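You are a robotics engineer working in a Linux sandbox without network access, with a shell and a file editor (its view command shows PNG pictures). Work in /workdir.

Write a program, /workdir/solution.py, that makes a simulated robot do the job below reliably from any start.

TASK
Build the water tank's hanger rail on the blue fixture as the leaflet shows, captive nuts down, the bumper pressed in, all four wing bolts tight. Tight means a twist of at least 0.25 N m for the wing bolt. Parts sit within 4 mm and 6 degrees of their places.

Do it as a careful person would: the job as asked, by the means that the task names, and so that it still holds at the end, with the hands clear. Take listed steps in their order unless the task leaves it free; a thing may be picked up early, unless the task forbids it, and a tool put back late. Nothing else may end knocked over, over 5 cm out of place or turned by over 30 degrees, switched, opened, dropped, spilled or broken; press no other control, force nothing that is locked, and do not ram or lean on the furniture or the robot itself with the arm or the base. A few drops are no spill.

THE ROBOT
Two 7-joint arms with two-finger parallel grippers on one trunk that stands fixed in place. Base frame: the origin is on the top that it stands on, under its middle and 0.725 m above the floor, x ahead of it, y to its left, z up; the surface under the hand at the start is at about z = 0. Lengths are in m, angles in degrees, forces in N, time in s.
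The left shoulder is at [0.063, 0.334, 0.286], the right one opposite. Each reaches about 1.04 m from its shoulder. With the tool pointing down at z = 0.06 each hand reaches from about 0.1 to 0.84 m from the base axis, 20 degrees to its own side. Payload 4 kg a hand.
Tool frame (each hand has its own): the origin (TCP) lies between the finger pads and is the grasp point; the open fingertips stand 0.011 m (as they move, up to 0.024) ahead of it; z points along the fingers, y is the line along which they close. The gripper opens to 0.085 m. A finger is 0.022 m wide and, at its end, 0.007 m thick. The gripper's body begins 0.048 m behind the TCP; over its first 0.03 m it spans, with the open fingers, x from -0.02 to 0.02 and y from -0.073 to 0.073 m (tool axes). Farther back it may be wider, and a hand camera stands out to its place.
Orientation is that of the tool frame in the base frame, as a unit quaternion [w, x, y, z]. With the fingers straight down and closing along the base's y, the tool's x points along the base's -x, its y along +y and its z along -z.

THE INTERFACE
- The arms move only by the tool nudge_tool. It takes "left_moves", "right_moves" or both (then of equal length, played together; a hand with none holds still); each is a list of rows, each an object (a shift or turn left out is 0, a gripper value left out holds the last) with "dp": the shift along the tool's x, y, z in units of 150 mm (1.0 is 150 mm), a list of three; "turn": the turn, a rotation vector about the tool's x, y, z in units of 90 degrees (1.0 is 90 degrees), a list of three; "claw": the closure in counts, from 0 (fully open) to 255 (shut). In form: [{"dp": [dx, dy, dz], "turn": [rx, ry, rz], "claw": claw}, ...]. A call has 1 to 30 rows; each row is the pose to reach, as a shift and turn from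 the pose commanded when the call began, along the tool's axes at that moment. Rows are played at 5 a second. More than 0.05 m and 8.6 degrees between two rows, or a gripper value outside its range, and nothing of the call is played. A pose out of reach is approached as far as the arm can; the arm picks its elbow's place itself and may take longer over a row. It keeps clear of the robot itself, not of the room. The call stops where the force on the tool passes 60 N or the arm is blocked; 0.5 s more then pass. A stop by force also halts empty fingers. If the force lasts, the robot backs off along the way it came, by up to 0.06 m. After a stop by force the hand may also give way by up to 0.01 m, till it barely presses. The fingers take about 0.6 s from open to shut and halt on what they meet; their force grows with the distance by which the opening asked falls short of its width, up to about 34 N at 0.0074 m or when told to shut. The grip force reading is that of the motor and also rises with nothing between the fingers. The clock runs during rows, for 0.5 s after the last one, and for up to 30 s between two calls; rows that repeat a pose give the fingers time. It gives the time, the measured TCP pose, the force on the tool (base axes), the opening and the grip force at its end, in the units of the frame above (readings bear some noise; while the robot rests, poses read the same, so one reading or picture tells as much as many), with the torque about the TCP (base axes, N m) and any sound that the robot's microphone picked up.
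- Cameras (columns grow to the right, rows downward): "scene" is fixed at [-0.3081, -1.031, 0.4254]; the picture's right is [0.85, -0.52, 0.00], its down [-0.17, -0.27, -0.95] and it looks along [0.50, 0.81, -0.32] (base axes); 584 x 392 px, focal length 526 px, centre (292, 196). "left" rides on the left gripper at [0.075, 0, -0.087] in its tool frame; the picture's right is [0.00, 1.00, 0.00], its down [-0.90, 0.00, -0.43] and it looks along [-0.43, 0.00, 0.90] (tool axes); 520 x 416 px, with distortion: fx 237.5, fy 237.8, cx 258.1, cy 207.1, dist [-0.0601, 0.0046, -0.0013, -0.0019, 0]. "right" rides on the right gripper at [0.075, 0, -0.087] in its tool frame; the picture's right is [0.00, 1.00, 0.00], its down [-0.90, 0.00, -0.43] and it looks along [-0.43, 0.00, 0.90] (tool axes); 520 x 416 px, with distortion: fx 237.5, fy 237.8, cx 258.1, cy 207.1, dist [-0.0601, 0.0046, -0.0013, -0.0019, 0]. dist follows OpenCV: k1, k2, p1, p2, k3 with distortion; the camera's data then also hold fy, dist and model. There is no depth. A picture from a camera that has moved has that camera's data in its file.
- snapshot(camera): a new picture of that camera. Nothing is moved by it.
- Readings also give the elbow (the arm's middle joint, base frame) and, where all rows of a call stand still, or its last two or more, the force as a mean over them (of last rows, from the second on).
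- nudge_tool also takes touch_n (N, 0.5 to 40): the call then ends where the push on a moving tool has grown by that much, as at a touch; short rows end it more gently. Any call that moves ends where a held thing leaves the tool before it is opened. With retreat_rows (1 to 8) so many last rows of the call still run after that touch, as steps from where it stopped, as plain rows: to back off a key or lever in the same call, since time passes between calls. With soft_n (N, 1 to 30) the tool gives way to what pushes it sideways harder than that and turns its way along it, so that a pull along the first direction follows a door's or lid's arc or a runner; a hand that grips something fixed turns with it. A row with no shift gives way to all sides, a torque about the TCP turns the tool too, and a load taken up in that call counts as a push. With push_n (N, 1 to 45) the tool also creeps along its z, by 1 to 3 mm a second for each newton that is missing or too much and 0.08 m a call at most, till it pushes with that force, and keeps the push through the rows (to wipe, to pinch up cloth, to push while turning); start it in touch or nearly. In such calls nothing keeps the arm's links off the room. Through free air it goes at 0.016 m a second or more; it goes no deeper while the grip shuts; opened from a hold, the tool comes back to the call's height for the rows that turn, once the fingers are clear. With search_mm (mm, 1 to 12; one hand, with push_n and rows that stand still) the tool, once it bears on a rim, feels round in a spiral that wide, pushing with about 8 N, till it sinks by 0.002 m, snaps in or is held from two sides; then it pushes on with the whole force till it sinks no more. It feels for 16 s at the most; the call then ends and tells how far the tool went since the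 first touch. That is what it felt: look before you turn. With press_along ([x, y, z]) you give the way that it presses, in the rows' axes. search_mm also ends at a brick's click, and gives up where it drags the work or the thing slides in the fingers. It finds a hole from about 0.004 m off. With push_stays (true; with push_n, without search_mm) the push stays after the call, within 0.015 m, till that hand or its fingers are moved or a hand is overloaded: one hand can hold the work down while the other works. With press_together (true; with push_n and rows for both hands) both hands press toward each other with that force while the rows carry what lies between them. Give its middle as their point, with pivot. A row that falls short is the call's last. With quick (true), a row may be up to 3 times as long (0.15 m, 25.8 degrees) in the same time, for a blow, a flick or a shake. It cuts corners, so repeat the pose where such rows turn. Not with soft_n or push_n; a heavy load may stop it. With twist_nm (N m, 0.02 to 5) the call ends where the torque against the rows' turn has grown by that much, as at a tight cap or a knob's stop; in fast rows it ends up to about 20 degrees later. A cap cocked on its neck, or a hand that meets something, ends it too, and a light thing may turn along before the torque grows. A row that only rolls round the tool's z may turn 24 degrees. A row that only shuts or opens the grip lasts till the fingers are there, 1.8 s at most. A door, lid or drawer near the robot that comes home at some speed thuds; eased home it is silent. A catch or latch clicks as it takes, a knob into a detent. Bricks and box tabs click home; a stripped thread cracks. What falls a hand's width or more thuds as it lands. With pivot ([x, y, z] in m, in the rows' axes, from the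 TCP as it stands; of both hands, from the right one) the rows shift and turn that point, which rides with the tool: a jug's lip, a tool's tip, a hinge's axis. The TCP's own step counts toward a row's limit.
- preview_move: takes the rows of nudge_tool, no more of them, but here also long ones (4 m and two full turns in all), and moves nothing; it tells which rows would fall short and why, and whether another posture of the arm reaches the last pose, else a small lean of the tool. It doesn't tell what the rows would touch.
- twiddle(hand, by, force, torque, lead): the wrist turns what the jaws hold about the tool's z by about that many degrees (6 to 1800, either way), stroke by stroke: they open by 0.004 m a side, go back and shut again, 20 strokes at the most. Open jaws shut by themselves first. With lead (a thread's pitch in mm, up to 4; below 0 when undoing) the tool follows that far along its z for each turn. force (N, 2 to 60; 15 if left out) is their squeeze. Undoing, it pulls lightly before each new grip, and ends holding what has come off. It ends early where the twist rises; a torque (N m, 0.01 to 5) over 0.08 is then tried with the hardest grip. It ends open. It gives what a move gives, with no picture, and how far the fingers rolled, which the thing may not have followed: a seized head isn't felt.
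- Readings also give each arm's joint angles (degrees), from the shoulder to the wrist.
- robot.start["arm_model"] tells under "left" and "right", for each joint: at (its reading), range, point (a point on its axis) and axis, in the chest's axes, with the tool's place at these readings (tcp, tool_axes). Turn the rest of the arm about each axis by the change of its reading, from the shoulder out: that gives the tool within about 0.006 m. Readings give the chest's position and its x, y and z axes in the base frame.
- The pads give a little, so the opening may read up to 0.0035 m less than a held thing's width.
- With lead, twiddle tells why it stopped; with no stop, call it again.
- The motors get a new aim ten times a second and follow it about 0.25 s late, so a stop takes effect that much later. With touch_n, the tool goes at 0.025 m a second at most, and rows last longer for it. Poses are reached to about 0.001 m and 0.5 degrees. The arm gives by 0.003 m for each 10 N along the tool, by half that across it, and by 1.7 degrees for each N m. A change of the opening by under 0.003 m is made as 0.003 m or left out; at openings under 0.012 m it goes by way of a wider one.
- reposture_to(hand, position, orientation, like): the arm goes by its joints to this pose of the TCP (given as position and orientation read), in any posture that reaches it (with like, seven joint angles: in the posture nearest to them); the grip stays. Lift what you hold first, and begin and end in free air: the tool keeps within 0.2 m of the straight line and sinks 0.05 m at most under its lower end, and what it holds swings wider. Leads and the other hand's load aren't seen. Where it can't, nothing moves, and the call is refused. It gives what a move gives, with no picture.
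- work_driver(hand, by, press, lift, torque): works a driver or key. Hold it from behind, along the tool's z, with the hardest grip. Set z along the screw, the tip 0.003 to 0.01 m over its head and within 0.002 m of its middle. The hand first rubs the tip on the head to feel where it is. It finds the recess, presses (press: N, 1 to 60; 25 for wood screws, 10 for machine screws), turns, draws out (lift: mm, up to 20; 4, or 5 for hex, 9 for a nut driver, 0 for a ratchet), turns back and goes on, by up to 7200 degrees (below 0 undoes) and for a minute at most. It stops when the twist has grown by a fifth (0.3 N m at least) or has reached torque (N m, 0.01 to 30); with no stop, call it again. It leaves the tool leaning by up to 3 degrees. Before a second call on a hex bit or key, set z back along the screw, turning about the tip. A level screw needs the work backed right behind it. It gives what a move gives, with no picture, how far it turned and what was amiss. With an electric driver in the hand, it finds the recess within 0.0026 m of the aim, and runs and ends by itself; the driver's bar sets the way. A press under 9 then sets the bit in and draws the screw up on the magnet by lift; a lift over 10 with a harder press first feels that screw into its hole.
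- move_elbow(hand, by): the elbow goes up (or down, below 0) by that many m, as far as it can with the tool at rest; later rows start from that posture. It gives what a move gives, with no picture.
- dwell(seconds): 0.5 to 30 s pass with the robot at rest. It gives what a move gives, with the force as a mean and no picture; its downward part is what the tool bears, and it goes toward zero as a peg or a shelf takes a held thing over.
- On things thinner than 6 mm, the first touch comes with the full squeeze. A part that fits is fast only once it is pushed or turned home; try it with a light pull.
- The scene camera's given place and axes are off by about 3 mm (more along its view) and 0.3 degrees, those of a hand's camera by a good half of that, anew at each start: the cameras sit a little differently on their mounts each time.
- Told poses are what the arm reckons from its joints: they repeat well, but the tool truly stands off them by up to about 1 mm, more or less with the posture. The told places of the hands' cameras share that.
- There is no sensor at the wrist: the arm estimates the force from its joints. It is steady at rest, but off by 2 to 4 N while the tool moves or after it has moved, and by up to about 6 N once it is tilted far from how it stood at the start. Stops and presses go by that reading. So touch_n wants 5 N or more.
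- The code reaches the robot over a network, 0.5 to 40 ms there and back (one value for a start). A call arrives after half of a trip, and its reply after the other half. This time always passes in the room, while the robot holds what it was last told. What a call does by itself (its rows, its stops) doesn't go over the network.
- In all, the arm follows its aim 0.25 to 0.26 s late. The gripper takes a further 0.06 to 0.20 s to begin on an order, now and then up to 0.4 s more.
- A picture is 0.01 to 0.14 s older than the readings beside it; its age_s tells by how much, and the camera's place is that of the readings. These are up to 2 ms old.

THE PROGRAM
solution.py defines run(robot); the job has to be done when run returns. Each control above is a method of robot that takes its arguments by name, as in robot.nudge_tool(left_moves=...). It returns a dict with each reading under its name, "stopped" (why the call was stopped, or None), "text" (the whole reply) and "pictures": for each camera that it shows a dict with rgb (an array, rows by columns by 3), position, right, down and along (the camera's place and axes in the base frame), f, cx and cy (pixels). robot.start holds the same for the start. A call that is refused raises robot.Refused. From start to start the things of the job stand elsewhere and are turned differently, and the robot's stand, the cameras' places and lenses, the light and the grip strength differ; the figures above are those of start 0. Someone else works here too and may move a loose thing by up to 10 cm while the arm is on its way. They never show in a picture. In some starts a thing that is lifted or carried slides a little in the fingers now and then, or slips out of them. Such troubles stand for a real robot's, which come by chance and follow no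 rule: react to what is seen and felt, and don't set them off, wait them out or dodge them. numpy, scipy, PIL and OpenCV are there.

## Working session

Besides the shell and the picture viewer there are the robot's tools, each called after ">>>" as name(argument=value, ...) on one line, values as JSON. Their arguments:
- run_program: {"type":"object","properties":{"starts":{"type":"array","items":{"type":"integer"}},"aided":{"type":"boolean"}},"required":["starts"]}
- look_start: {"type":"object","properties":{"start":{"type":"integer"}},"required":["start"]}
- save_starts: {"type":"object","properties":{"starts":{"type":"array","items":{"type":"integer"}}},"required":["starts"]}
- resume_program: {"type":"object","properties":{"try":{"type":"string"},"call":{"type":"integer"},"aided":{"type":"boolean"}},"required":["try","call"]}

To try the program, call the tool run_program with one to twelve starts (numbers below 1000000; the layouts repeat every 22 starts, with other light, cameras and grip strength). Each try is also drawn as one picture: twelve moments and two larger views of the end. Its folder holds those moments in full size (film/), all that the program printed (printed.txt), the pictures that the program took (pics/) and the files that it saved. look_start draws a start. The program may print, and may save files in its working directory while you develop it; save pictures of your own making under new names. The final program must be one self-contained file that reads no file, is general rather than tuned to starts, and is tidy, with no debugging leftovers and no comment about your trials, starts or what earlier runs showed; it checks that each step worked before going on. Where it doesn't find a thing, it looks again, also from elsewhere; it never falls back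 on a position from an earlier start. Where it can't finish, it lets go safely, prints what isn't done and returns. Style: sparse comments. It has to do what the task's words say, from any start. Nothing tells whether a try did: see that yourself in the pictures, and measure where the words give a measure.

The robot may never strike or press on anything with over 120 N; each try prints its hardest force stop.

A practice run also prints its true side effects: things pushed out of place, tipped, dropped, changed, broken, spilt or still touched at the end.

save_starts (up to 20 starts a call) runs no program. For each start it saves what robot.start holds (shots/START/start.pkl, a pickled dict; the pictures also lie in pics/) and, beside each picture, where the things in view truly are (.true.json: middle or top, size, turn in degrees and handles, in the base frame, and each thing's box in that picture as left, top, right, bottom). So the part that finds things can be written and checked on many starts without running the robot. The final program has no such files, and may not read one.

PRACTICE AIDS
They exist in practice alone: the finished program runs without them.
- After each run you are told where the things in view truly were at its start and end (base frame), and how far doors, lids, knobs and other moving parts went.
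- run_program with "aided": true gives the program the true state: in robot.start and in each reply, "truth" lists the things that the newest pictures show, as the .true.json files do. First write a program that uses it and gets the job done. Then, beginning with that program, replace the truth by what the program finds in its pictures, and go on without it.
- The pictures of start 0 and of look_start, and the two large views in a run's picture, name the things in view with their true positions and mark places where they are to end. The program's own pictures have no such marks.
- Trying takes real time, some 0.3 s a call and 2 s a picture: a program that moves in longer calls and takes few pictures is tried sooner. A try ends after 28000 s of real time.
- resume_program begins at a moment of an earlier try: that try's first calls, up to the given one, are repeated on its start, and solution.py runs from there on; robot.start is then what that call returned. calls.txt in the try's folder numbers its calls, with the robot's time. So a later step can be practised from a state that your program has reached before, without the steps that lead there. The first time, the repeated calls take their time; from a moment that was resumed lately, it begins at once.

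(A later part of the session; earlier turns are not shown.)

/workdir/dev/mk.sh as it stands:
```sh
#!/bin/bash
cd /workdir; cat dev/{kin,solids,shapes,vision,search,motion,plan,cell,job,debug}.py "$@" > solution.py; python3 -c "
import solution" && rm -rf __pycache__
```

```bash
cd /workdir; cat dev/motion.py dev/cell.py
```

```text
# ---------------------------------------------------------------- arms

class Trouble(Exception):
    """A step didn't go as planned."""


class Arm:
    """One arm: its readings, its straight and planned moves, and its pictures."""

    def __init__(self, cell, name):
        self.cell, self.robot, self.name = cell, cell.robot, name
        chest = pose(cell.reply['chest position'], np.array(cell.reply['chest axes'], float).T)
        self.chain = Chain(cell.robot.start['arm_model'][name], chest)
        self.mount = np.eye(4)
        self.white = None
        self.held, self.carried, self.span = None, None, 0.0
        self.parked = False
        self.aim, self.on_course = self.tool, False

    @property
    def other(self):
        return next(arm for arm in self.cell.arms if arm is not self)

    @property
    def tool(self):
        w, x, y, z = self.cell.reply[self.name + '_orientation']
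        return pose(self.cell.reply[self.name + '_position'], Rotation.from_quat([x, y, z, w]).as_matrix())

    @property
    def joints(self):
        return np.array(self.cell.reply[self.name + '_joint angles'], float)

    @property
    def width(self):
        return float(np.clip(self.cell.reply[self.name + '_grip_width'], 0, 0.085))

    @property
    def force(self):
        return np.array(self.cell.reply[self.name + '_ft_force'], float)

    @property
    def torque(self):
        return np.array(self.cell.reply[self.name + '_torque'], float)

    @property
    def load(self):
        return moved(self.carried, self.held.kind.boxes, 0.003) if self.held else []

    def release(self, width):
        self.held = None
        self.jaws(width)

    def read(self, reply, aim=None, pushed=False):
        """Take in a reply; raises Trouble if the fingers have lost what they held."""
        self.cell.reply, self.parked = reply, False
        if aim is not None:
            # Rows count from the commanded pose; after a stop or a push only the reading tells where that is.
            on_course = not (reply['stopped'] or pushed) and gap(aim, self.tool)[0] < 0.0016
            self.aim, self.on_course = aim if on_course and self.on_course else self.tool, on_course
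        for sound in re.findall('snap|pop', str(reply.get('heard'))):
            self.cell.snapped = sound == 'snap'
        if self.held:
            self.held.T = self.tool @ self.carried
        if self.held and self.width < max(0.0015, self.span - 0.006):
            thing, self.held = self.held, None
            thing.lost = True
            note('SLIPPED', thing.kind.name, self.tool)
            self.jaws(0.085)
            raise Trouble(f'a {thing.kind.name} slipped from the fingers')
        return reply['stopped']

    def play(self, steps, **options):
        """Go through poses that are given in the tool's frame; returns why the move was stopped, if it was."""
        rows = [{'dp': (D[:3, 3] / 0.15).tolist(), 'turn': (np.degrees(rotvec(D[:3, :3])) / 90).tolist()} for D in steps]
        reply = self.robot.nudge_tool(**{self.name + '_moves': rows}, **options)
        return self.read(reply, self.aim @ steps[-1], 'push_n' in options)

    def line(self, T, step=0.03, **options):
        """Go straight to T."""
        far, angle = gap(self.aim, T)
        n = min(29, max(1, math.ceil(max(far / step, angle / 6))))
        return self.play([inv(self.aim) @ between(self.aim, T, min(1, k / n)) for k in range(1, n + 2)], **options)

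    def move(self, T, **options):
        """Go straight to T, correcting what is left; raises Trouble if the tool doesn't get there."""
        for _ in range(3):
            stopped = self.line(T, **options)
            if stopped or gap(self.aim, T)[0] < 0.0004:
                break
        if gap(self.tool, T)[0] > 0.003:
            raise Trouble(f'the {self.name} hand fell short: {stopped}')

    def roll(self, angle, **options):
        """Turn about the tool's own axis."""
        n = max(1, math.ceil(abs(angle) / 20))
        rows = [{'turn': [0, 0, angle / 90 * min(1, k / n)]} for k in range(1, n + 3)]
        reply = self.robot.nudge_tool(**{self.name + '_moves': rows}, **options)
        return self.read(reply, self.aim @ flat(0, 0, 0, angle), 'push_n' in options)

    def press(self, newtons, rows=3, **options):
        """Push straight down."""
        return self.play([np.eye(4)] * rows, push_n=newtons, press_along=(-self.tool[2, :3]).tolist(), **options)

    def jaws(self, width):
        claw = int(np.clip(round(255 * (1 - width / 0.0852)), 0, 255))
        self.read(self.robot.nudge_tool(**{self.name + '_moves': [{'claw': claw}]}))
        return self.width

    def boxes(self, q, width):
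        """The hand and the links in a posture."""
        tool, points, _ = self.chain.forward(q)
        centres, radii = link_balls(points, tool)
        return moved(tool[0], hand_boxes(width)) + [(pose(c, tool[0, :3, :3]), np.full(3, r))
                                                    for c, r in zip(centres[0, 5:], radii[5:])]

    def clearance(self, q, things, width=None, load=None, other=True):
        """Room left around the arm, its hand and its load, for each posture."""
        tool, points, _ = self.chain.forward(q)
        centres, radii = link_balls(points, tool)
        own, links, link_radii = centres[:, :11], centres[:, 5:], radii[5:] + 0.008
        mine = hand_boxes(self.width if width is None else width) + (self.load if load is None else load)
        frames, half = stack(mine)
        hand = tool[:, None] @ frames

        arm = self.other
        far_tool, far_points, _ = arm.chain.forward(arm.joints)
        balls, ball_radii = link_balls(far_points, far_tool)
        balls, ball_radii = (balls[0], ball_radii) if other else (balls[0, :5], ball_radii[:5])
        fixed = things + moved(np.eye(4), POLE, 0.012)
        if other:
            fixed = fixed + moved(far_tool[0], hand_boxes(arm.width) + arm.load, 0.015)
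        B, b = stack(fixed)

        apart = np.linalg.norm(links[:, :, None] - balls, axis=3) - link_radii[:, None] - ball_radii
        room = np.min([ball_gaps(links, link_radii, B, b).min((1, 2)), apart.min((1, 2)) - 0.008,
                       ball_gaps(balls[None], ball_radii + 0.012, hand, half).min((1, 2)),
                       ball_gaps(own, radii[:11] + 0.008, hand, half).min((1, 2))], 0)
        rough = ball_gaps(hand[..., :3, 3], np.linalg.norm(half, axis=1), B, b)
        n, i, j = np.nonzero(rough < 0.02)
        if len(n):
            np.minimum.at(room, n, box_gaps(hand[n, i], half[i], B[j], b[j]))
        return np.minimum(room, 0.02)

    def postures(self, poses):
        """For each pose the two wrist postures, as (postures, whether each is usable)."""
        T = np.array(list(poses) * 2)
        n = len(T) // 2
        q, reached = self.chain.solve(T, np.concatenate([self.chain.seeds(T[:n], 1), self.chain.seeds(T[:n], -1)]))
        q = wrap(q)
        usable = reached & (self.chain.slack(q) > 6) & (np.abs(q[:, 4]) < 125)
        return q.reshape(2, n, 7).swapaxes(0, 1), usable.reshape(2, n).T

    def follow(self, q, poses):
        """The postures near q at these poses, or None where a joint would come to its stop."""
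        path, reached = self.chain.solve(np.array(poses), np.tile(q, (len(poses), 1)), 12)
        return path if reached.all() and self.chain.slack(path).min() > 4 else None

    def route(self, goal):
        """Postures that lead to `goal` over everything on the table."""
        walls = self.cell.room()
        start = self.joints

        def free(a, b):
            t = np.linspace(0, 1, max(4, int(np.abs(b - a).max() / 3)))
            rooms = (self.clearance(a + t[:, None] * (b - a), things)
                     for things in (walls + [self.cell.slab], moved(np.eye(4), walls, 0.025)))
            return all(room.min() > min(0.004, room[0] - 0.002, room[-1] - 0.002) for room in rooms)

        def raised(q, by):
            path = self.follow(q, [shifted(self.chain.forward(q)[0][0], by * UP)])
            return q if path is None else path[0]

        ways = [[]]
        for by in (0.04, 0.09, 0.16):
            ways += [[raised((start + goal) / 2, by)], [raised(start, by), raised(goal, by)]]
        for shoulder, elbow in ((10, 100), (0, 110), (20, 70), (-10, 110)):
            tucked = [np.array([q[0], shoulder, 0, elbow, 0, 180 - shoulder - elbow, q[6]]) for q in (start, goal)]
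            ways += [[(tucked[0] + tucked[1]) / 2], tucked, [raised(start, 0.1), *tucked, raised(goal, 0.1)]]
        for way in ways:
            chain = [start, *way, goal]
            if all(free(a, b) for a, b in zip(chain, chain[1:])):
                return chain
        if not self.other.held:
            return None
        swings = np.random.default_rng(0).normal(size=(80, 7)) * (35, 20, 0, 25, 0, 20, 0)
        vias = [q for q in raised(goal, 0.06) + swings if self.chain.slack(q[None])[0] > 8]
        return next(([start, q, goal] for q in vias if free(q, goal) and free(start, q)), None)

    def travel(self, goal):
        """Go by the joints to the posture `goal`."""
        self.rise()
        chain = self.route(goal)
        if chain is None and not self.other.parked:
            self.other.park()
            chain = self.route(goal)
        if chain is None:
            raise Trouble(f'no free way for the {self.name} arm')
        legs = []
        for a, b in zip(chain, chain[1:]):
            tools = self.chain.forward(np.array([a, (a + b) / 2, b]))[0][:, :3, 3]
            n = 1 + int(np.linalg.norm(tools[1] - (tools[0] + tools[2]) / 2) > 0.13)
            legs += [a + (b - a) * k / n for k in range(1, n + 1)]
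        for q in legs:
            aim = self.chain.forward(q)[0][0]
            x, y, z, w = Rotation.from_matrix(aim[:3, :3]).as_quat()
            try:
                reply = self.robot.reposture_to(hand=self.name, position=aim[:3, 3].tolist(),
                                                orientation=[w, x, y, z], like=q.tolist())
            except self.robot.Refused as why:
                raise Trouble(f'the {self.name} arm refused a move: {why}')
            self.on_course = True
            if self.read(reply, aim):
                raise Trouble(f'the {self.name} arm stopped on its way: {reply["stopped"]}')

    def headroom(self, T, width=None, load=None):
        """How far the tool has to rise from T to be over everything on the table."""
        mine = hand_boxes(self.width if width is None else width) + (self.load if load is None else load)
        lowest = min(corners(B, half)[:, 2].min() for B, half in moved(T, mine))
        return max(0.0, CLUTTER + 0.012 - lowest)

    def rise(self):
        by = self.headroom(self.tool)
        if by > 0.006:
            return self.line(shifted(self.aim, by * UP))

    def go(self, poses, costs=None):
        """Travel to the best of these poses; returns its index."""
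        q, usable = self.postures(poses)
        cost = np.abs(q - self.joints).max(2) / 60 + (0 if costs is None else np.array(costs)[:, None])
        things = self.cell.room() + [self.cell.slab]
        tries = 0
        for k in np.argsort(np.where(usable, cost, np.inf), axis=None)[:usable.sum()]:
            i, j = divmod(k, 2)
            if self.clearance(q[i, j], things, other=False)[0] < 0.004:
                continue
            if not self.other.parked and self.clearance(q[i, j], things)[0] < 0.004:
                self.other.park()
            try:
                self.travel(q[i, j])
                return i
            except Trouble:
                tries += 1
                if tries == 4 or self.load:
                    raise
        raise Trouble(f'the {self.name} arm has no pose to go to')

    def park(self):
        if self.parked:
            return
        side = np.sign(self.chain.shoulder[1])
        angles = (70, 50, 30, 10, -10)
        poses = [pose(self.chain.shoulder + turn('z', side * a) @ (0.3, 0, 0.02), pointing_down(side * a + b))
                 for a in angles for b in (0, 90, -90)]
        was, self.other.parked = self.other.parked, True
        try:
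            self.go(poses, [(70 - a) / 5 for a in angles for _ in range(3)])
        finally:
            self.other.parked = was
        self.parked = True

    def view(self, point, height, yaws, leans=(25,)):
        """Take a picture of a point from about this far above it."""
        poses, costs = [], []
        for off, yaw, lean in itertools.product(range(-30, 31, 10), yaws, leans):
            R = pointing_down(yaw + off, lean) @ CAMERA[:3, :3]
            poses.append(pose(point - height * R[:, 2], R) @ inv(CAMERA))
            costs.append(abs(off) / 10 + abs(lean - leans[0]) / 15)
        self.go(poses, costs)
        self.cell.reply = self.robot.dwell(seconds=0.5)
        return self.look()

    def look(self):
        picture = self.robot.snapshot(camera=self.name)['pictures'][self.name]
        return View(picture, self)


# ---------------------------------------------------------------- the work place

TABLE = box((-300, 900), (-1200, 1200), (-100, 0))
WANTED = {RACK: 1, BOARD: 1, RAIL: 1, PAD: 2, BRACKET: 2, BUMPER: 1}
LEVEL = (4, 4, 0, 0, 0, 4)


class Cell:
    """The robot, and what is known of the things on the table."""

    def __init__(self, robot):
        self.robot, self.reply = robot, robot.start
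        self.arms = [Arm(self, name) for name in HANDS]
        self.slab = box((-300, 900), (-1200, 1200), (-100, 1000 * CLUTTER))
        self.things = []
        self.fixture = None
        self.snapped = False

    def of(self, kind):
        return [thing for thing in self.things if thing.kind is kind]

    def room(self):
        """The walls, the leaflet and the cartons; what hasn't been seen yet gets a wide berth."""
        front = box((700, 900), (-1200, 1200), (0, 1500))
        if self.fixture is None:
            return [front]
        y = 1000 * self.fixture.T[1, 3]
        out = [front, box((-500, 900), (y + 625, y + 800), (0, 1500)), box((-500, 900), (y - 900, y - 780), (0, 1500))]
        out += [b for kind in (LEAFLET, *CARTONS) for thing in self.of(kind) for b in thing.boxes]
        if not self.of(LEAFLET):
            out += moved(flat(0.41, y / 1000, 0, -90) @ EASEL, [box((-300, 300), (0, 310), (-100, 0))])
        return out

    def obstacles(self, but=None):
        return self.room() + [TABLE] + [b for thing in self.things if thing is not but
                                        and thing.kind not in (LEAFLET, *CARTONS) for b in thing.boxes]

    def free(self, thing, but=None, room=0.003):
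        """Whether a thing would stand clear of all the others."""
        pairs = list(itertools.product(thing.boxes, [b for b in self.obstacles(but) if b is not TABLE]))
        return box_gaps(*stack([a for a, _ in pairs]), *stack([b for _, b in pairs])).min() > room

    def slots(self, kind):
        """Where parts of a kind are kept."""
        return [holder.T @ pose((x / 1000, y / 1000, kind.rest))
                for holder in self.things for part, x, y in holder.slots if part is kind]

    def spare_places(self, thing):
        """Where a part may be set down for a while: an empty slot, or for a flat part the bare table."""
        places = self.slots(thing.kind)
        if places:
            return [T for T in places if all(gap(T, other.T)[0] > 0.02 for other in self.of(thing.kind)
                                             if other is not thing)]
        y = self.fixture.T[1, 3]
        places = [flat(x, y + dy, thing.kind.rest, 90) for dy in (0, 0.15, -0.15, 0.3, -0.3) for x in (0.31, 0.35)]
        return [T for T in places if self.free(Thing(thing.kind, T), thing, 0.02)]

    def seen_by(self, view, thing):
        """The view, told what may hide this thing."""
        hand = view.arm.other
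        return view.among([b for other in self.things if other.T is not thing.T and gap(other.T, thing.T)[0] < 0.22
                           for b in other.boxes] + moved(hand.tool, finger_boxes(hand.width), 0.001))

    def nearest_arm(self, point):
        return min(self.arms, key=lambda arm: np.linalg.norm(arm.chain.shoulder[:2] - point[:2]))

    def area(self):
        y = self.fixture.T[1, 3]
        return np.array([-0.02, y - 0.58]), np.array([0.48, y + 0.58])

    def find(self, kind, views, count, low, high, z=None):
        """Add up to `count` things of a kind that lie level in these pictures and aren't known yet."""
        found = []
        for view in views:
            for score, T in spot(kind, view, kind.rest if z is None else z, low, high, count + 2):
                T, met, shown = fit(kind, T, [view], LEVEL if kind.period else LEVEL[:5] + (0,))
                if score > 0.42 and met > kind.least:
                    found.append((score + met - np.linalg.norm(T[:3, 3] - view.camera[:3, 3]), T))
        new = []
        for _, T in sorted(found, key=lambda f: -f[0]):
            rivals = [t for t in self.things if t.kind is kind or {t.kind, kind} <= {*WANTED, FIXTURE}]
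            if len(new) < count and not any(overlap(Thing(kind, T), other) for other in rivals):
                new.append(Thing(kind, T))
                self.things.append(new[-1])
        return new

    def find_fixture(self, views):
        stations = [(x, y) for x in (0.25, 0.4) for y in (0.1, -0.1, 0.35, -0.35)]
        fresh = views
        while not self.find(FIXTURE, fresh, 1, (0.05, -0.5), (0.45, 0.5)):
            if not stations:
                raise Trouble('the fixture was not found')
            point = np.array([*stations.pop(0), 0])
            fresh = [self.nearest_arm(point).view(point, 0.42, (180, 90, -90))]
        self.fixture = self.of(FIXTURE)[0]
        T = self.fixture.T
        self.fixture.T = flat(*T[:3, 3], wrap(yaw_of(T) - 90, 180) + 90)

    def calibrate(self, arm):
        """Look at the fixture from all sides, which tells how the camera sits on its mount."""
        T, views = self.fixture.T, []
        away = T[:3, 3] - arm.chain.shoulder * (1, 1, 0)
        point = T[:3, 3] + 0.03 * UP + T[:3, 0] * np.sign(away @ T[:3, 0]) * (0.05 if np.linalg.norm(away) < 0.3 else 0)
        for yaw in (180, 90, 0, -90):
            try:
                views.append(arm.view(point, 0.25, (yaw,), (25, 10, 40)))
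            except Trouble:
                continue
        if len(views) < 3:
            raise Trouble(f'the {arm.name} camera could not be checked against the fixture')
        T, met = calibrate(views, T)
        if met < 0.6:
            raise Trouble('the fixture does not look as expected')
        return T, views

    def find_scenery(self, views):
        y = self.fixture.T[1, 3]
        for kind, view, side in zip(CARTONS, views, (-1, 1)):
            for score, T in spot(kind, view, 0, (0.45, y + 0.42 * side - 0.12), (0.66, y + 0.42 * side + 0.12), 1):
                self.things.append(Thing(kind, fit(kind, T, [view], LEVEL, (8, 6, 4, 2))[0]))
        T = hunt(LEAFLET, flat(0.44, y, 0, -90), views, [(120, 3), (60, 3), (0, 0), (0, 0), (0, 0), (6, 1)])
        T, met, _ = fit(LEAFLET, T, views, LEVEL)
        if met > 0.45:
            self.things.append(Thing(LEAFLET, T))

    def survey(self):
        left, right = self.arms
        views = [arm.view(np.array([0.33, side * 0.2, 0]), 0.45, (180,)) for arm, side in ((left, 1), (right, -1))]
        self.find_fixture(views)
        y = self.fixture.T[1, 3]
        ahead = [arm.view(np.array([0.42, y + side * 0.3, 0]), 0.42, (0,)) for arm, side in ((right, -1), (left, 1))]
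        places = []
        for arm in sorted(self.arms, key=lambda arm: abs(arm.chain.shoulder[1] - y)):
            arm.other.park()
            places.append(self.calibrate(arm)[0])
        self.fixture.T = between(*places, 0.5)
        self.find_scenery(ahead)
        views += ahead
        stations = [np.array([x, y + dy, 0]) for x in (0.17, 0.35) for dy in (0.35, -0.35, 0.15, -0.15)]
        while True:
            for kind, count in WANTED.items():
                if len(self.of(kind)) < count:
                    self.find(kind, views, count - len(self.of(kind)), *self.area())
            missing = [kind.name for kind, count in WANTED.items() if len(self.of(kind)) < count]
            if not missing:
                break
            if not stations:
                raise Trouble('not found: ' + ', '.join(missing))
            views = [self.any_view(stations.pop(0), 0.33)]
        self.things.append(Thing(BLOCK, shifted(self.of(BUMPER)[0].T, -BUMPER.rest * UP)))
        self.things[-1].slots = [(BUMPER, 0, 0)]
        self.fill(RACK)
        self.fill(BOARD)

    def any_view(self, point, far, yaws=(0, 90, 180, 270), leans=(25, 10, 40)):
        arm = self.nearest_arm(point)
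        try:
            return arm.view(point, far, yaws, leans)
        except Trouble:
            return arm.other.view(point, far, yaws, leans)

    def views_round(self, point, far):
        """Slanted pictures of a point from up to three sides."""
        first, views = self.nearest_arm(point), []
        for arm in (first, first.other):
            if len(views) < 2:
                arm.other.park()
                arm.rise()
                arm.jaws(0.085)
                for yaw in (180, 60, 300, 120, 240, 0):
                    with contextlib.suppress(Trouble):
                        if len(views) < 3:
                            views.append(arm.view(point, far, (yaw,), (-5, 5, 15, 25)))
        if not views:
            raise Trouble('a place could not be looked at')
        return views

    def fill(self, kind):
        """Look closely at the rack or the board and add the parts that it holds."""
        holder = self.of(kind)[0]
        view = self.any_view(holder.T[:3, 3] + np.array([0, 0, 0.03]), 0.3)
        holder.T = fit(kind, holder.T, [view], LEVEL, (6, 4, 3, 2, 1.5))[0]
        if kind is RACK:
            slots = [(PLATE, x, y) for x in (-45, 45) for y in (-40, 40)]
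        else:
            def ivory(side):
                ring = [apply(holder.T, np.c_[circle(9, 8, x, 31 * side), np.full(8, 39)] / 1000) for x in SLOTS]
                uv = view.project(np.array(ring))
                return (BUSH.colour(view.pick(view.rgb, uv)) * view.pick(view.clear, uv)).sum()

            side = max((-1, 1), key=ivory)
            slots = [(part, x, y * side) for part, y in ((BUSH, 31), (BOLT, -31)) for x in SLOTS]
        holder.slots = slots
        self.things += [Thing(part, T) for part in (PLATE, BUSH, BOLT) if not self.of(part) for T in self.slots(part)]


def overlap(one, other):
    pairs = list(itertools.product(one.boxes, other.boxes))
    return box_gaps(*stack([a for a, _ in pairs]), *stack([b for _, b in pairs])).min() < -0.003
```

```bash
cd /workdir; cat dev/plan.py dev/shapes.py
```

```text
# ---------------------------------------------------------------- planning

CLUTTER = 0.105
HOVER = 0.045
SWEEP = 0.048
LEANS = (0, 12, -12, 22, -22, 30, -30, 37, -37, 44, -44, 52, -52, 60, -60)
ROUND = tuple(range(0, 360, 15))


class Thing:
    def __init__(self, kind, T):
        self.kind, self.T, self.seen = kind, T, T[:3, 3]
        self.seated = self.tight = self.lost = self.strayed = self.trusted = False
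        self.slots, self.failed = [], []

    @property
    def boxes(self):
        return [] if self.lost else moved(self.T, self.kind.boxes)


class Grip:
    """A way to hold a part: across `width`, between two heights of it (mm), the camera toward a heading.

    The heights count in `frame`; fingers that come from the side pass the middle by `deep`.
    """

    def __init__(self, width, low, high, headings=(0, 180), cost=0.0, along=0.0, frame=np.eye(4), deep=0.0):
        self.width, self.low, self.high, self.along = width / 1000, low / 1000, high / 1000, along / 1000
        self.headings, self.cost, self.frame, self.deep = headings, cost, frame, deep / 1000
        self.wide, self.loose = self.width + 0.016, max(0.014, self.width + 0.009)

    def tool(self, heading, lean):
        """The tool in the part's frame, with the pads' touch centred on the part."""
        R = pointing_down(heading, lean)
        x, z = np.meshgrid(np.linspace(-0.011, 0.011, 23), tip_ahead(self.width) - np.linspace(0, 0.037, 38))
        pad = np.c_[x.ravel(), np.zeros(x.size), z.ravel()] @ R.T
        lift = self.low - pad[:, 2].min()
        touch = pad[pad[:, 2] + lift <= self.high].mean(0)
        if abs(lean) > 60:
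            ahead = R[:, 2] * (1, 1, 0) / np.linalg.norm(R[:2, 2])
            touch += ahead * (((pad - touch) @ ahead).max() - self.deep)
        return self.frame @ pose((self.along - touch[0], -touch[1], lift), R)


GRIPS = {PLATE: [Grip(40, -5, 5), Grip(58, -2, 5, (90, 270), cost=3), Grip(40, 0, 5, cost=4)],
         RAIL: [Grip(50, -12, 3, cost=abs(x) / 8, along=x) for x in (0, 20, -20)],
         BUMPER: [Grip(24, 1.5, 12, ROUND)],
         PAD: [Grip(40, 1.5, 8, cost=abs(x) / 8, along=x) for x in (0, 25, -25)],
         BRACKET: [Grip(4, 14, 34, (90, 270))],
         BUSH: [Grip(24, 1.5, 9, ROUND)],
         BOLT: [Grip(4.4, 15.5, 25)]}


def end_grips(width, thickness, low, reach):
    """Grips near the ends of a long part that lies upside down or on an edge."""
    edges = [pose((0, 0, (thickness + 2 * low) / 2000), turn('x', side)) for side in (90, -90)]
    return [grip for x in (reach, -reach) for grip in
            [Grip(width, 1.5 - low - thickness, -low, along=x, frame=FLIP)]
            + [Grip(thickness, 0, width / 2, along=x, frame=edge) for edge in edges]]


# Grips for a part that lies the wrong way up; they leave room for the other hand.
UNDER_GRIPS = {PLATE: [Grip(40, -3.5, 0, frame=FLIP, deep=20), Grip(58, -3.5, 0, (90, 270), frame=FLIP, deep=12),
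                       Grip(16.6, 5, 12.5, ROUND, cost=2, frame=FLIP, deep=7)],
               RAIL: end_grips(50, 18, -15, 55), PAD: end_grips(40, 8, 0, 45), BRACKET: end_grips(40, 4, 0, 45),
               BUMPER: [Grip(8, 0.8, 5, ROUND, frame=FLIP, deep=7)],
               BUSH: [Grip(15, 1.5, 10, ROUND, frame=FLIP, deep=5)],
               BOLT: [Grip(8, 2.5, 35, ROUND, frame=FLIP, deep=4)]}

Plan = collections.namedtuple('Plan', 'thing arm grip lean hold start goal end cost')


def way_up(tool):
    """The steepest way along which open fingers come off a part."""
    way = UP - tool[2, 1] * tool[:3, 1]
    return way / np.linalg.norm(way)


def best_stance(arm, tools, width, obstacles, near, costs=0.0):
    """Of these tool poses the best one that the arm can come down to: (cost, index, posture above it)."""
    steep = np.array([T[2, 2] < -0.45 and abs(T[2, 1]) < 0.65 for T in tools])
    if not steep.any():
        return None
    q, usable = arm.postures(tools)
    usable &= steep[:, None]
    cost = (np.abs(q - near).max(2) / 150 + ramp(arm.chain.slack(q), 30, 6) + ramp(np.abs(q[..., 4]), 70, 125)
            + np.reshape(costs + np.array([6 * T[2, 1] ** 2 for T in tools]), (-1, 1)))
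    if usable.any():
        usable[usable] = arm.clearance(q[usable], obstacles, width, [], False) >= 0
    for k in np.argsort(np.where(usable, cost, np.inf), axis=None)[:usable.sum()]:
        i, j = divmod(k, 2)
        top = max(0.09, 0.148 - tools[i][2, 3])
        steps = [z * way_up(tools[i]) for z in (0.01, 0.022)] + [z * UP for z in (HOVER, 0.07, top)]
        path = arm.follow(q[i, j], [shifted(tools[i], step) for step in steps])
        if path is not None and arm.clearance(path, obstacles, width, [], False).min() >= 0:
            return cost[i, j], i, path[-1]
    return None


def plan_pick(thing, source, arm, grip, lean, obstacles):
    holds = [grip.tool(heading, lean) for heading in grip.headings]
    pick = best_stance(arm, [source @ G for G in holds], grip.wide, obstacles, arm.joints)
    if not pick:
        return None
    cost = pick[0] + grip.cost + 4 * thing.failed.count((arm.name, lean))
    return Plan(thing, arm, grip, lean, holds[pick[1]], pick[2], None, None, cost)


def plan_put(pick, goal, obstacles):
    kind = pick.thing.kind
    ways = [goal @ flat(0, 0, 0, yaw) for yaw in ((0, 180) if kind.period and kind is not BOLT else ROUND)]
    put = best_stance(pick.arm, [T @ pick.hold for T in ways], pick.grip.loose, obstacles, pick.start)
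    return put and pick._replace(goal=ways[put[1]], end=put[2], cost=pick.cost + put[0] + (pick.lean / 20) ** 2)


def plan_moves(cell, thing, goals, source=None, arms=None, helper=()):
    """For each goal the easiest way to take a thing from `source` and set it down there, or None."""
    source = thing.T if source is None else source
    obstacles = cell.obstacles(thing)
    best = [None] * len(goals)
    for lean, grip, arm in itertools.product(LEANS, GRIPS[thing.kind], arms or cell.arms):
        wanted = [k for k, plan in enumerate(best) if not plan or plan.cost > grip.cost + (lean / 20) ** 2 + 0.3]
        if not wanted or thing.kind is PAD and abs(lean) > 40:
            continue
        pick = plan_pick(thing, source, arm, grip, lean, obstacles + list(helper))
        for k in wanted if pick else ():
            plan = plan_put(pick, goals[k], obstacles)
            if plan and (not best[k] or plan.cost < best[k].cost):
                best[k] = plan
    return best


def plan_direct(cell, things, goals):
    """Match parts to places; of the moves that can be made, the hardest comes first."""
    plans = [plan_moves(cell, thing, goals) for thing in things]
    pairs = zip(*linear_sum_assignment([[plan.cost if plan else 100 for plan in row] for row in plans]))
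    return max((plans[i][j] for i, j in pairs if plans[i][j]), key=lambda plan: plan.cost, default=None)


def plan_relay(cell, thing, goals):
    """A move to a spare place, from where the part can be taken on to one of the goals."""
    plans = [plan for plan in plan_moves(cell, thing, cell.spare_places(thing)) if plan]
    for plan in sorted(plans, key=lambda plan: plan.cost)[:10]:
        if any(plan_moves(cell, thing, goals, plan.goal)):
            return plan
    return None


def plan_hand_over(cell, thing, goals):
    """One hand takes an overturned part and holds it upright for the other: (the first pick, the move on)."""
    obstacles = cell.obstacles(thing)
    picks = [plan_pick(thing, thing.T, arm, grip, lean, obstacles) for arm in cell.arms
             for grip in UNDER_GRIPS[thing.kind] for lean in LEANS + (70, -70, 80, -80, 90, -90) * bool(grip.deep)]
    picks = sorted(filter(None, picks), key=lambda p: p.cost + 4 * (1 + (thing.T @ p.hold)[2, 2]))
    tools = [pose((x, y, z), pointing_down(yaw, lean * side)) for x, y, z, yaw, lean, side in itertools.product(
        (0.27, 0.37), (0, 0.15, -0.15), (0.24, 0.33), range(0, 360, 30), (45, 60, 75, 90, 105, 120, 135), (1, -1))]
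    reach = {arm: arm.postures(tools) for arm in {pick.arm for pick in picks}}
    for pick in picks:
        arm, (q, usable) = pick.arm, reach[pick.arm]
        places = [T @ inv(pick.hold) for T in tools]
        tilts = np.array([[tilt_of(T)] for T in places])
        cost = np.where(usable & (tilts < 40), ramp(arm.chain.slack(q), 30, 6) + np.abs(q[..., 4]) / 120 + tilts / 30, 99)
        tries = 0
        for k in np.argsort(cost, axis=None)[:(cost < 99).sum()]:
            i, j = divmod(k, 2)
            load = moved(inv(pick.hold), thing.kind.boxes)
            if tries == 3 or arm.clearance(q[i, j], cell.room() + [cell.slab], pick.grip.wide, load, False)[0] < 0.015:
                continue
            tries += 1
            for ends in (goals, cell.spare_places(thing)):
                plans = plan_moves(cell, thing, ends, places[i], [arm.other], arm.boxes(q[i, j], pick.grip.width))
                if any(plans):
                    return pick._replace(goal=places[i], end=q[i, j]), min(filter(None, plans), key=lambda p: p.cost)
    return None


Draw = collections.namedtuple('Draw', 'thing arm width tool start shift')


def plan_draw(cell, thing, goals):
    """A push with the fingertips that slides a part over the table to where it can be gripped."""
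    hx, hy, top = thing.kind.face
    obstacles = cell.obstacles(thing)
    for far, heading in itertools.product((0.03, 0.05, 0.08), (90, 270, 0, 180)):
        way = turn('z', yaw_of(thing.T) + heading)[:, 0]
        after = Thing(thing.kind, shifted(thing.T, (far + 0.01) * way))
        if not cell.free(after, thing) or not any(plan_moves(cell, thing, goals, shifted(thing.T, far * way))):
            continue
        depth, widths = (hy, (0.06, 0.03)) if heading % 180 else (hx, (0.014,))
        for width, lean, side, arm in itertools.product(widths, (0, 12, 22, 30, 37), (0, 180), cell.arms):
            R = pointing_down(yaw_of(thing.T) + heading + side, lean if side else -lean)
            tip = R @ (0, 0, tip_ahead(width)) + 0.011 * (way * math.cos(math.radians(lean))
                                                          - UP * math.sin(math.radians(lean)))
            height = top / 1000 + thing.kind.rest
            back = depth / 1000 + 0.0025 + 0.55 * height * math.tan(math.radians(lean))
            tool = pose(thing.T[:3, 3] * (1, 1, 0) - back * way + 0.45 * height * UP - tip, R)
            shift = (far + 0.005) * way
            stance = best_stance(arm, [tool], width, obstacles, arm.joints)
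            if stance and best_stance(arm, [shifted(tool, shift)], width, obstacles, stance[2]):
                return Draw(thing, arm, width, tool, stance[2], shift)
    return None


def plan_strokes(cell, bolt):
    """For half turns of a bolt with the most room round them: the arm, the first heading and a posture above."""
    grip, obstacles = GRIPS[BOLT][0], cell.obstacles(bolt)
    best = None
    for arm, yaw in itertools.product(cell.arms, ROUND):
        tools = [flat(*bolt.T[:2, 3], z, yaw - by) @ grip.tool(0, 0) for z in (0.069, 0.1, 0.123)
                 for by in range(0, 181, 18)]
        q, usable = arm.postures(tools)
        for j in np.nonzero(usable.all(0))[0]:
            if np.abs(np.diff(q[:11, j], axis=0)).max() < 40:
                score = arm.chain.slack(q[:, j]).min() - 0.1 * np.abs(q[:, j, 6]).max()
                if (not best or score > best[0]) and arm.clearance(q[:, j], obstacles, SWEEP, [], False).min() > 0:
                    best = score, arm, yaw, q[-6, j]
    return best and best[1:]


# ---------------------------------------------------------------- shapes
# An edge sample is four rows: its place, the normals of the two faces that meet
# there, and a flag for rims, which count also where they are no outline.

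def samples(places, first, second, rim=False):
    places = np.array(places, float) / 1000
    return np.stack(np.broadcast_arrays(places, first, second, np.full(3, float(rim))), 1)


def prism(outline, z0, z1, step=3.0, rim=False):
    """Edges of an upright prism whose outline (mm) runs counter-clockwise."""
    points = np.array(outline, float)
    sides = np.roll(points, -1, 0) - points
    lengths = np.linalg.norm(sides, axis=1)
    normals = np.c_[sides[:, 1], -sides[:, 0], 0 * lengths] / lengths[:, None]
    heights = np.arange(z0 + step / 2, z1, step)
    out = []
    for k, (p, side, length) in enumerate(zip(points, sides, lengths)):
        n = max(1, round(length / step))
        xy = p + (np.arange(n)[:, None] + 0.5) / n * side
        out += [samples(np.c_[xy, np.full(n, z1)], UP, normals[k], rim),
                samples(np.c_[xy, np.full(n, z0)], -UP, normals[k]),
                samples(np.c_[np.tile(p, (len(heights), 1)), heights], normals[k - 1], normals[k])]
    return np.concatenate(out)


def slab(x, y, z0, z1, step=3.0, rim=False):
    return prism([(x, y), (-x, y), (-x, -y), (x, -y)], z0, z1, step, rim)


def circle(r, n, x=0.0, y=0.0):
    a = np.arange(n) * 2 * np.pi / n
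    return np.c_[x + r * np.cos(a), y + r * np.sin(a)]


def hole(x, y, r, z0, z1):
    """A hole that is seen through; one with no depth stands for a dark hole's rim."""
    edges = prism(circle(r, int(8 + 2 * r), x, y)[::-1], z0, z1, 100, z0 == z1)
    return edges[edges[:, 1, 2] > 0] if z0 == z1 else edges


def lathe(profile, n=32, rim=False):
    """Edges of a turned solid; its profile (r, z in mm) runs from the bottom to the top."""
    profile = np.array(profile, float)
    along = np.diff(profile, axis=0)
    faces = np.vstack([(0, -1), along[:, ::-1] * (1, -1) / np.linalg.norm(along, axis=1)[:, None], (0, 1)])

    def spun(rz, shift=0.0):
        a = (np.arange(n) + shift) * 2 * np.pi / n
        return np.c_[rz[0] * np.cos(a), rz[0] * np.sin(a), np.full(n, rz[1])]

    out = []
    for k, point in enumerate(profile):
        cap, side = sorted(faces[k:k + 2], key=lambda f: -abs(f[1]))
        out.append(samples(spun(point), spun(cap), spun(side), rim and k == len(profile) - 1))
    for point, side, face in zip(profile, along, faces[1:]):
        count = round(np.linalg.norm(side) / 2)
        out += [samples(spun(point + (k + 0.5) / count * side), spun(face, -0.5), spun(face, 0.5))
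                for k in range(count)]
    return np.concatenate(out)


def placed(T, edges):
    out = edges.copy()
    out[:, :3] = edges[:, :3] @ T[:3, :3].T
    out[:, 0] += T[:3, 3]
    return out


def ramp(value, low, high):
    return np.clip((value - low) / (high - low), 0, 1)


def tint(rgb, hue, spread, least):
    """How well colours agree with a hue (degrees) of at least some strength."""
    u, v = rgb[..., 0] - rgb[..., 1], rgb[..., 1] - rgb[..., 2]
    off = np.abs(wrap(np.degrees(np.arctan2(v, u)) - hue))
    return ramp(off, 1.4 * spread, 0.7 * spread) * ramp(chroma(rgb), 0.6 * least, 1.2 * least)


def chroma(rgb):
    return (rgb.max(-1) - rgb.min(-1)) / (rgb.mean(-1) + 0.08)


COLOURS = {
    'blue': lambda rgb: tint(rgb, -117, 30, 0.25),
    'red': lambda rgb: tint(rgb, 6, 16, 0.3),
    'brass': lambda rgb: tint(rgb, 85, 22, 0.25),
    'wood': lambda rgb: tint(rgb, 50, 14, 0.25),
    'black': lambda rgb: ramp(rgb.max(-1), 0.52, 0.36) * ramp(chroma(rgb), 0.45, 0.3),
    'grey': lambda rgb: ramp(chroma(rgb), 0.36, 0.2),
    'ivory': lambda rgb: ramp(chroma(rgb), 0.36, 0.2) * ramp(rgb.mean(-1), 0.35, 0.55),
}


class Kind:
    """A kind of thing. Its frame lies in the face that it is seated on, x along its length."""

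    def __init__(self, name, colour, edges, boxes, face, holes=(), rest=0.0, period=180, least=0.75):
        self.name, self.colour, self.edges, self.boxes = name, COLOURS[colour], np.concatenate(edges), boxes
        self.face, self.holes, self.rest, self.period, self.least = face, holes, rest / 1000, period, least
        points = np.concatenate([corners(B, half) for B, half in boxes])
        self.middle, self.half = (points.max(0) + points.min(0)) / 2, np.ptp(points, axis=0) / 2


FLIP = pose(R=turn('x', 180))
NESTS = (-135, -45, 45, 135)
SLOTS = (-81, -27, 27, 81)
PINS = ((-102, -11), (-78, 11), (78, -11), (102, 11))
STRIP_HOLES = ((-45, 0, 7.7), (45, 0, 7.7), (-12, -11, 3.7), (12, 11, 3.7))
RAIL_HOLES = [(x, 0, 6) for x in NESTS] + [(x, y, 3.25) for x, y in PINS] + [(0, 0, 4.2)]
WING = [(6, 4), (12, 7), (17, 12), (19.5, 18), (18.5, 23), (14.5, 25), (10.5, 23.5), (7, 18.5), (4.5, 14)]
WING_EDGES = placed(pose(R=turn('x', 90)), prism(WING, -2.2, 2.2, 2))

FIXTURE = Kind('fixture', 'blue',
               [slab(190, 45, 0, 6, 5)] + [hole(x, 0, 10.25, 38, 38) for x in NESTS],
               [box((-190, 190), (-45, 45), (0, 6)), box((-172, 172), (-17, 17), (0, 41))]
               + [box((x - 3, x + 3), (y - 3, y + 3), (0, 68)) for x, y in PINS], (190, 45, 6))
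RACK = Kind('rack', 'wood', [slab(85, 70, 0, 5)],
            [box((-85, 85), (-70, 70), (0, 6))]
            + [box((x - 3.5, x + 3.5), (-66, 66), (0, 25)) for x in (-65, -25, 25, 65)], (85, 70, 10), least=0.5)
BOARD = Kind('board', 'wood', [slab(99, 54, 0, 30)], [box((-99, 99), (-54, 54), (0, 30))], (99, 54, 30))
BLOCK = Kind('block', 'wood', [slab(22.5, 22.5, 0, 16)], [box((-23, 23), (-23, 23), (0, 16))],
             (22.5, 22.5, 16), [(0, 0, 13)], period=90)
CARTONS = [Kind('carton', 'wood', [slab(x, 75, 0, 100, 6)], [box((-x, x), (-75, 75), (0, 100))], (x, 75, 100))
           for x in (110, 130)]
EASEL = pose((0, 0, 0.003), turn('x', 60))
LEAFLET = Kind('leaflet', 'ivory', [placed(EASEL @ pose((0, 0.149, 0)), slab(210, 149, -3, 0, 6))],
               moved(EASEL, [box((-216, 216), (0, 305), (-60, 5))]), None)
PLATE = Kind('anchor plate', 'grey',
             [slab(29, 20, 0, 5, 2, True), hole(0, 0, 5, 5, 5), placed(FLIP, hole(0, 0, 4.6, 12.5, 12.5)),
              placed(FLIP, lathe([(8.3, 5), (8.3, 12.5)], 20))],
             [box((-29, 29), (-20, 20), (0, 5)), box((-9, 9), (-9, 9), (-12.5, 0))], (29, 20, 5), rest=25, least=0.55)
RAIL = Kind('rail', 'red', [slab(170, 25, -15, 1.5, 4)] + [hole(*h, 3, 3) for h in RAIL_HOLES],
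            [box((-170, 170), (-25, 25), (-15, 3))], (170, 25, 3), rest=15)
BUMPER = Kind('bumper', 'black',
              [lathe([(12, 0), (12, 11), (7.5, 15)]), placed(FLIP, lathe([(3.9, 0.5), (3.9, 5.3)], 16))],
              [box((-12, 12), (-12, 12), (0, 15)), box((-4, 4), (-4, 4), (-5, 0))], (12, None, 10),
              rest=16, period=0)
PAD, SQUEEZED_PAD = (Kind('pad', 'black', [slab(66, y, 0, 8)] + [hole(*h, 0, 8) for h in STRIP_HOLES[:2]],
                          [box((-66, 66), (-20, 20), (0, 8))], (66, 20, 8), STRIP_HOLES[:2]) for y in (20, 19.3))
BRACKET = Kind('bracket', 'brass',
               [slab(66, 20, 0, 4), slab(2, 20, 5, 34)] + [hole(*h, 0, 4) for h in STRIP_HOLES],
               [box((-66, 66), (-20, 20), (0, 4)), box((-2, 2), (-20, 20), (4, 34))], (66, 20, 4), STRIP_HOLES[:2])
BUSH = Kind('bush', 'ivory',
            [prism(circle(12, 32), 0, 9, 2, True), hole(0, 0, 5.5, 9, 9), placed(FLIP, hole(0, 0, 5.5, 10, 10)),
             placed(FLIP, lathe([(7.5, 1), (7.5, 10)], 24))],
            [box((-12, 12), (-12, 12), (0, 9)), box((-7.5, 7.5), (-7.5, 7.5), (-10, 0))], (12, None, 9),
            [(0, 0, 5.5)], rest=30, period=0)
BOLT = Kind('wing bolt', 'grey',
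            [lathe([(4, -35), (4, -1)]), lathe([(8.8, 0), (7, 14.5)], rim=True), WING_EDGES,
             placed(flat(0, 0, 0, 180), WING_EDGES)],
            [box((-19.5, 19.5), (-2.5, 2.5), (4, 25)), box((-9.5, 9.5), (-9.5, 9.5), (0, 13)),
             box((-4, 4), (-4, 4), (-35, 0))], (19.5, 3, 20), rest=41)
```

```bash
cd /workdir; cat dev/debug.py dev/fake.py dev/ev.sh dev/show.sh; sed -i '1i RESUME=("036_start101", 337)' dev/x1.py; dev/mk.sh dev/x1.py; ls runs | tail
```

```text
# ---- development only
import pickle, os, time, traceback
LOG = []
OUT = []
_print = print
def print(*a):
    OUT.append(' '.join(map(str, a)))
STATE = {'calls': 0, 'reply': None}
def fmt(T): return '(%.1f %.1f %.1f|%.1f t%.1f)' % (*(T[:3, 3] * 1000), yaw_of(T), tilt_of(T))
def diff(A, B):
    return 'd(%.1f %.1f %.1f|%.1f %.1f %.1f)' % (*((B - A)[:3, 3] * 1000), *np.degrees(rotvec(B[:3, :3] @ A[:3, :3].T)))
def truth_near(kind, T):
    c = [t for t in (STATE.get('truth') or []) if kind.name in t['name']]
    if not c: return ''
    mid = np.array([corners(B, h) for B, h in kind.boxes]).reshape(-1, 3)
    mid = apply(T, (mid.min(0) + mid.max(0)) / 2)
    t = min(c, key=lambda t: np.linalg.norm(np.array(t['centre']) - mid))
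    return 'truth-est[%.1f %.1f %.1f y%.0f t%d]' % (*((np.array(t['centre']) - mid) * 1000), wrap(t['yaw'] - yaw_of(T), 180), t['tilt'])
def note(what, *a):
    if what == 'refit':
        s = '%s %s %s met %.2f n%d %s' % (a[0].kind.name, fmt(a[1]), diff(a[0].T, a[1]), a[2], a[3], truth_near(a[0].kind, a[1]))
        LOG[-1]['fits'].append((a[0].kind.name, a[1]))
    elif what in ('suspect', 'found'):
        s = '%s %s met %.2f views %d %s' % (a[0].name, fmt(a[1]), a[2], a[3], truth_near(a[0], a[1]))
        for l in LOG[-a[3]:]: l['fits'].append((a[0].name, a[1]))
    elif what == 'held':
        s = '%s %s met %.2f %s' % (a[0].kind.name, diff(a[3], a[1]), a[2], truth_near(a[0].kind, a[3]))
        LOG[-1]['fits'].append((a[0].kind.name, a[1]))
    elif what in ('plan', 'relay'):
        p = a[1]
        s = '%s %s lean %.0f grip %.0f from %s to %s cost %.1f' % (a[0].kind.name, p.arm.name, p.lean, p.grip.width * 1000, fmt(a[0].T), fmt(p.goal), p.cost)
    else:
        s = ' '.join(fmt(x) if isinstance(x, np.ndarray) and x.shape == (4, 4) else '%.4f' % x if isinstance(x, float) else str(x) for x in a)
    print('* [c%d p%d] %s %s' % (STATE['calls'], len(LOG) - 1, what, s))
class Spy:
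    def __init__(s, robot): s.r = robot; s.start = robot.start; s.Refused = robot.Refused
    def __getattr__(s, name):
        f = getattr(s.r, name)
        def call(**k):
            STATE['calls'] += 1
            try: r = f(**k)
            except s.Refused as e:
                STATE['calls'] -= 1; print('  c%d %s REFUSED %s' % (STATE['calls'], name, e)); raise
            if r.get('truth'): STATE['truth'] = r['truth']
            if 'heard' in r and 'keys' not in STATE: STATE['keys'] = 1; print('  heard key', repr(r['heard']))
            if name in ('snapshot', 'preview_move'): return r
            h = k.get('hand') or ('left' if 'left_moves' in k else 'right' if 'right_moves' in k else None)
            if h:
                opts = {a: (np.round(b, 2).tolist() if not isinstance(b, (str, bool)) else b) for a, b in k.items() if a not in ('left_moves', 'right_moves', 'hand', 'position', 'orientation', 'like', 'press_along')}
                extra = [l for l in r['text'].split('\n') if l.strip() and not l.startswith(('left_', 'right_', 'clock', 'chest', 'left joints', 'right joints'))]
                print('  c%d t%.0f %s %s %s p%s f%s m%s w%.1f g%.0f %s %s' % (STATE['calls'], r['clock'], name[:5], h[0], opts or '', np.round(np.array(r[h + '_position']) * 1000, 1).tolist(), np.round(r[h + '_ft_force'], 0).tolist(), np.round(r[h + '_torque'], 2).tolist(), r[h + '_grip_width'] * 1000, r[h + '_grasp_force'], 'STOP ' + r['stopped'].split('; the commanded')[0] if r['stopped'] else '', '|'.join(l for l in extra if not l.startswith(('stopped in', 'stops so')))[:300]))
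            return r
        return call
def _look(self):
    r = self.robot.snapshot(camera=self.name)
    picture = r['pictures'][self.name]
    view = View(picture, self)
    LOG.append(dict(cam=self.name, picture=picture, tool=self.tool, width=self.width, q=self.joints, mount=self.mount, white=self.white, load=self.load, truth=r.get('truth'), fits=[], call=STATE['calls']))
    return view
Arm.look = _look
KINDS = [FIXTURE, RACK, BOARD, BLOCK, *CARTONS, LEAFLET, PLATE, RAIL, BUMPER, PAD, BRACKET, BUSH, BOLT]
POINTS = {}
def checkpoint(cell):
    POINTS[STATE['calls']] = dict(things=[(KINDS.index(t.kind), {k: v for k, v in vars(t).items() if k not in ('kind', 'slots')}, [(KINDS.index(p), x, y) for p, x, y in t.slots]) for t in cell.things],
        arms=[dict(mount=a.mount, white=a.white, parked=a.parked) for a in cell.arms], snapped=cell.snapped, model=cell.robot.start['arm_model'], reply={k: v for k, v in cell.reply.items() if k != 'pictures'})
    POINTS[STATE['calls']] = copy.deepcopy(POINTS[STATE['calls']])
    print('* checkpoint', STATE['calls'])
def restore(robot, folder, call):
    P = pickle.load(open('/workdir/runs/%s/points.pkl' % folder, 'rb'))[call]
    robot.start = {**P['reply'], **robot.start, 'arm_model': P['model']}
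    STATE['calls'] = call
    cell = Cell(robot)
    for k, d, slots in P['things']:
        t = Thing(KINDS[k], d['T']); vars(t).update(d); cell.things.append(t); t.slots = [(KINDS[p], x, y) for p, x, y in slots]
    cell.fixture = cell.of(FIXTURE)[0]; cell.snapped = P.get('snapped', False)
    for a, d in zip(cell.arms, P['arms']): vars(a).update(d)
    return cell
_run = run
RESUME = None
def resumed(cell):
    try: build(cell)
    except (Stuck, Trouble) as why: print('Stopped:', why)
    stand_clear(cell); print(left_undone(cell))
def run(robot):
    robot = Spy(robot)
    try:
        if RESUME: resumed(restore(robot, *RESUME))
        else: _run(robot)
    except Exception:
        print(traceback.format_exc())
    finally:
        _print(([o for o in OUT if o.startswith('Stopped')] + OUT[-1:])[0][-160:])
        open('out.txt', 'w').write('\n'.join(OUT) + '\n')
        pickle.dump(LOG, open('log.pkl', 'wb')); pickle.dump(POINTS, open('points.pkl', 'wb'))

_put = put
CHANCE = {PLATE: 0.25, RAIL: 0.3, BUMPER: 0.5, PAD: 0.3, BRACKET: 0.3, BUSH: 0.3, BOLT: 0.3}
def put(cell, plan, entry, drop):
    thing, arm = plan.thing, plan.arm
    rng = STATE.setdefault('rng', np.random.default_rng(int(abs(cell.of(BOARD)[0].T[0, 3]) * 1e7)))
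    if not thing.strayed and not thing.failed and rng.random() < CHANCE[thing.kind]:
        if rng.random() < 0.4: arm.line(shifted(arm.tool, rng.uniform(0, 0.05) * UP))
        else:
            arm.rise(); arm.line(shifted(arm.tool, (plan.goal - thing.T)[:3, 3] * (1, 1, 0) * rng.uniform(0.05, 0.6)))
        print('* FAKE', thing.kind.name, fmt(thing.T))
        D = pose((rng.uniform(-.007, .007), rng.uniform(-.007, .007), 0))
        arm.read(arm.robot.nudge_tool(**{arm.name + '_moves': [{'claw': int(255 * (1 - (arm.width + 0.012) / 0.0852)), 'dp': (D[:3, 3] / 0.15).tolist()}, {}, {}]}), arm.aim)
        arm.jaws(0)
    return _put(cell, plan, entry, drop)
def tighten(cell, bolt): bolt.tight = True
#!/bin/bash
for d in /workdir/runs/$1*; do echo "== $(basename $d)"; grep "^\*\|^Stop\|Error\|REFUSED\|heard: [^s]" $d/out.txt | grep -v "refit\|checkpoint\|twist\|short\|suspect\|SLIPPED\|slipped from" | awk '/\] plan/{if(show>0){print;show--};next}{print;show=1}' | sed 's/truth-est//; s/ cost.*//; s/^\* //' | cut -c1-${2:-140}; done
show () 
{ 
    awk -v a=$2 -v b=$3 '{ if (match($0,/c[0-9]+ /)) {n=substr($0,RSTART+1,RLENGTH-2)+0; if (n>=a && n<=b) print } }' runs/$1/out.txt | sed "s/nudge //; s/(right hand)//; s/(left hand)//; s/; the commanded.*//" | cut -c1-${4:-200}
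}
033_start12
033_start7
033_start9
034_start101
034_start102
034_start103
034_start104
035_start0
036_start101
036_start102
```

>>> resume_program(try="036_start101", call=337, aided=true)

```text
start 101: the program ran to its end; ended at 850 s after 44 calls; force stops 0; side effects: none; picture: runs/037_start101/film.png
truly, at the start (base frame, m): welded anchor plate middle [0.147, 0.175, 0.021], turned -96.0 degrees; welded anchor plate middle [0.138, 0.086, 0.021], turned -96.0 degrees; welded anchor plate middle [0.227, 0.167, 0.021], turned -96.0 degrees; welded anchor plate middle [0.218, 0.077, 0.021], turned -96.0 degrees; channel rail middle [0.344, -0.199, 0.009], turned -89.0 degrees; rubber pad middle [0.304, 0.145, 0.004], turned -90.0 degrees; strap bracket middle [0.25, -0.505, 0.017], turned -103.0 degrees; rubber pad middle [0.394, 0.094, 0.004], turned -107.0 degrees; strap bracket middle [0.368, -0.453, 0.017], turned -88.0 degrees; flanged bush middle [0.039, -0.46, 0.03], turned -66.0 degrees; flanged bush middle [0.061, -0.51, 0.03], turned -66.0 degrees; flanged bush middle [0.083, -0.559, 0.03], turned -66.0 degrees; flanged bush middle [0.105, -0.608, 0.03], turned -66.0 degrees; wing bolt middle [0.095, -0.435, 0.036], turned -66.0 degrees; wing bolt middle [0.117, -0.484, 0.036], turned -66.0 degrees; wing bolt middle [0.14, -0.534, 0.036], turned -66.0 degrees
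truly, at the end (base frame, m): welded anchor plate middle [0.21, -0.14, 0.037], turned -90.0 degrees; welded anchor plate middle [0.21, -0.051, 0.037], turned -90.0 degrees; welded anchor plate middle [0.211, -0.23, 0.037], turned -90.0 degrees; welded anchor plate middle [0.211, -0.321, 0.037], turned -90.0 degrees; channel rail middle [0.21, -0.186, 0.04], turned -90.0 degrees; rubber pad middle [0.21, -0.275, 0.053], turned -89.0 degrees; strap bracket middle [0.211, -0.274, 0.074], turned -90.0 degrees; rubber pad middle [0.21, -0.095, 0.053], turned -90.0 degrees; strap bracket middle [0.21, -0.094, 0.074], turned -90.0 degrees; flanged bush middle [0.211, -0.32, 0.061], turned -10.0 degrees; flanged bush middle [0.209, -0.23, 0.064], turned 19.0 degrees; flanged bush middle [0.083, -0.559, 0.03], turned -66.0 degrees; flanged bush middle [0.105, -0.608, 0.03], turned -66.0 degrees; wing bolt middle [0.095, -0.435, 0.036], turned -66.0 degrees; wing bolt middle [0.117, -0.484, 0.036], turned -66.0 degrees; wing bolt middle [0.14, -0.534, 0.036], turned -66.0 degrees
^^^^^^^^^^^^
  File "solution.py", line 1667, in put
    raise Trouble(f'a {thing.kind.name} does not lie right')
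<run_path>.Trouble: a bush does not lie right
```

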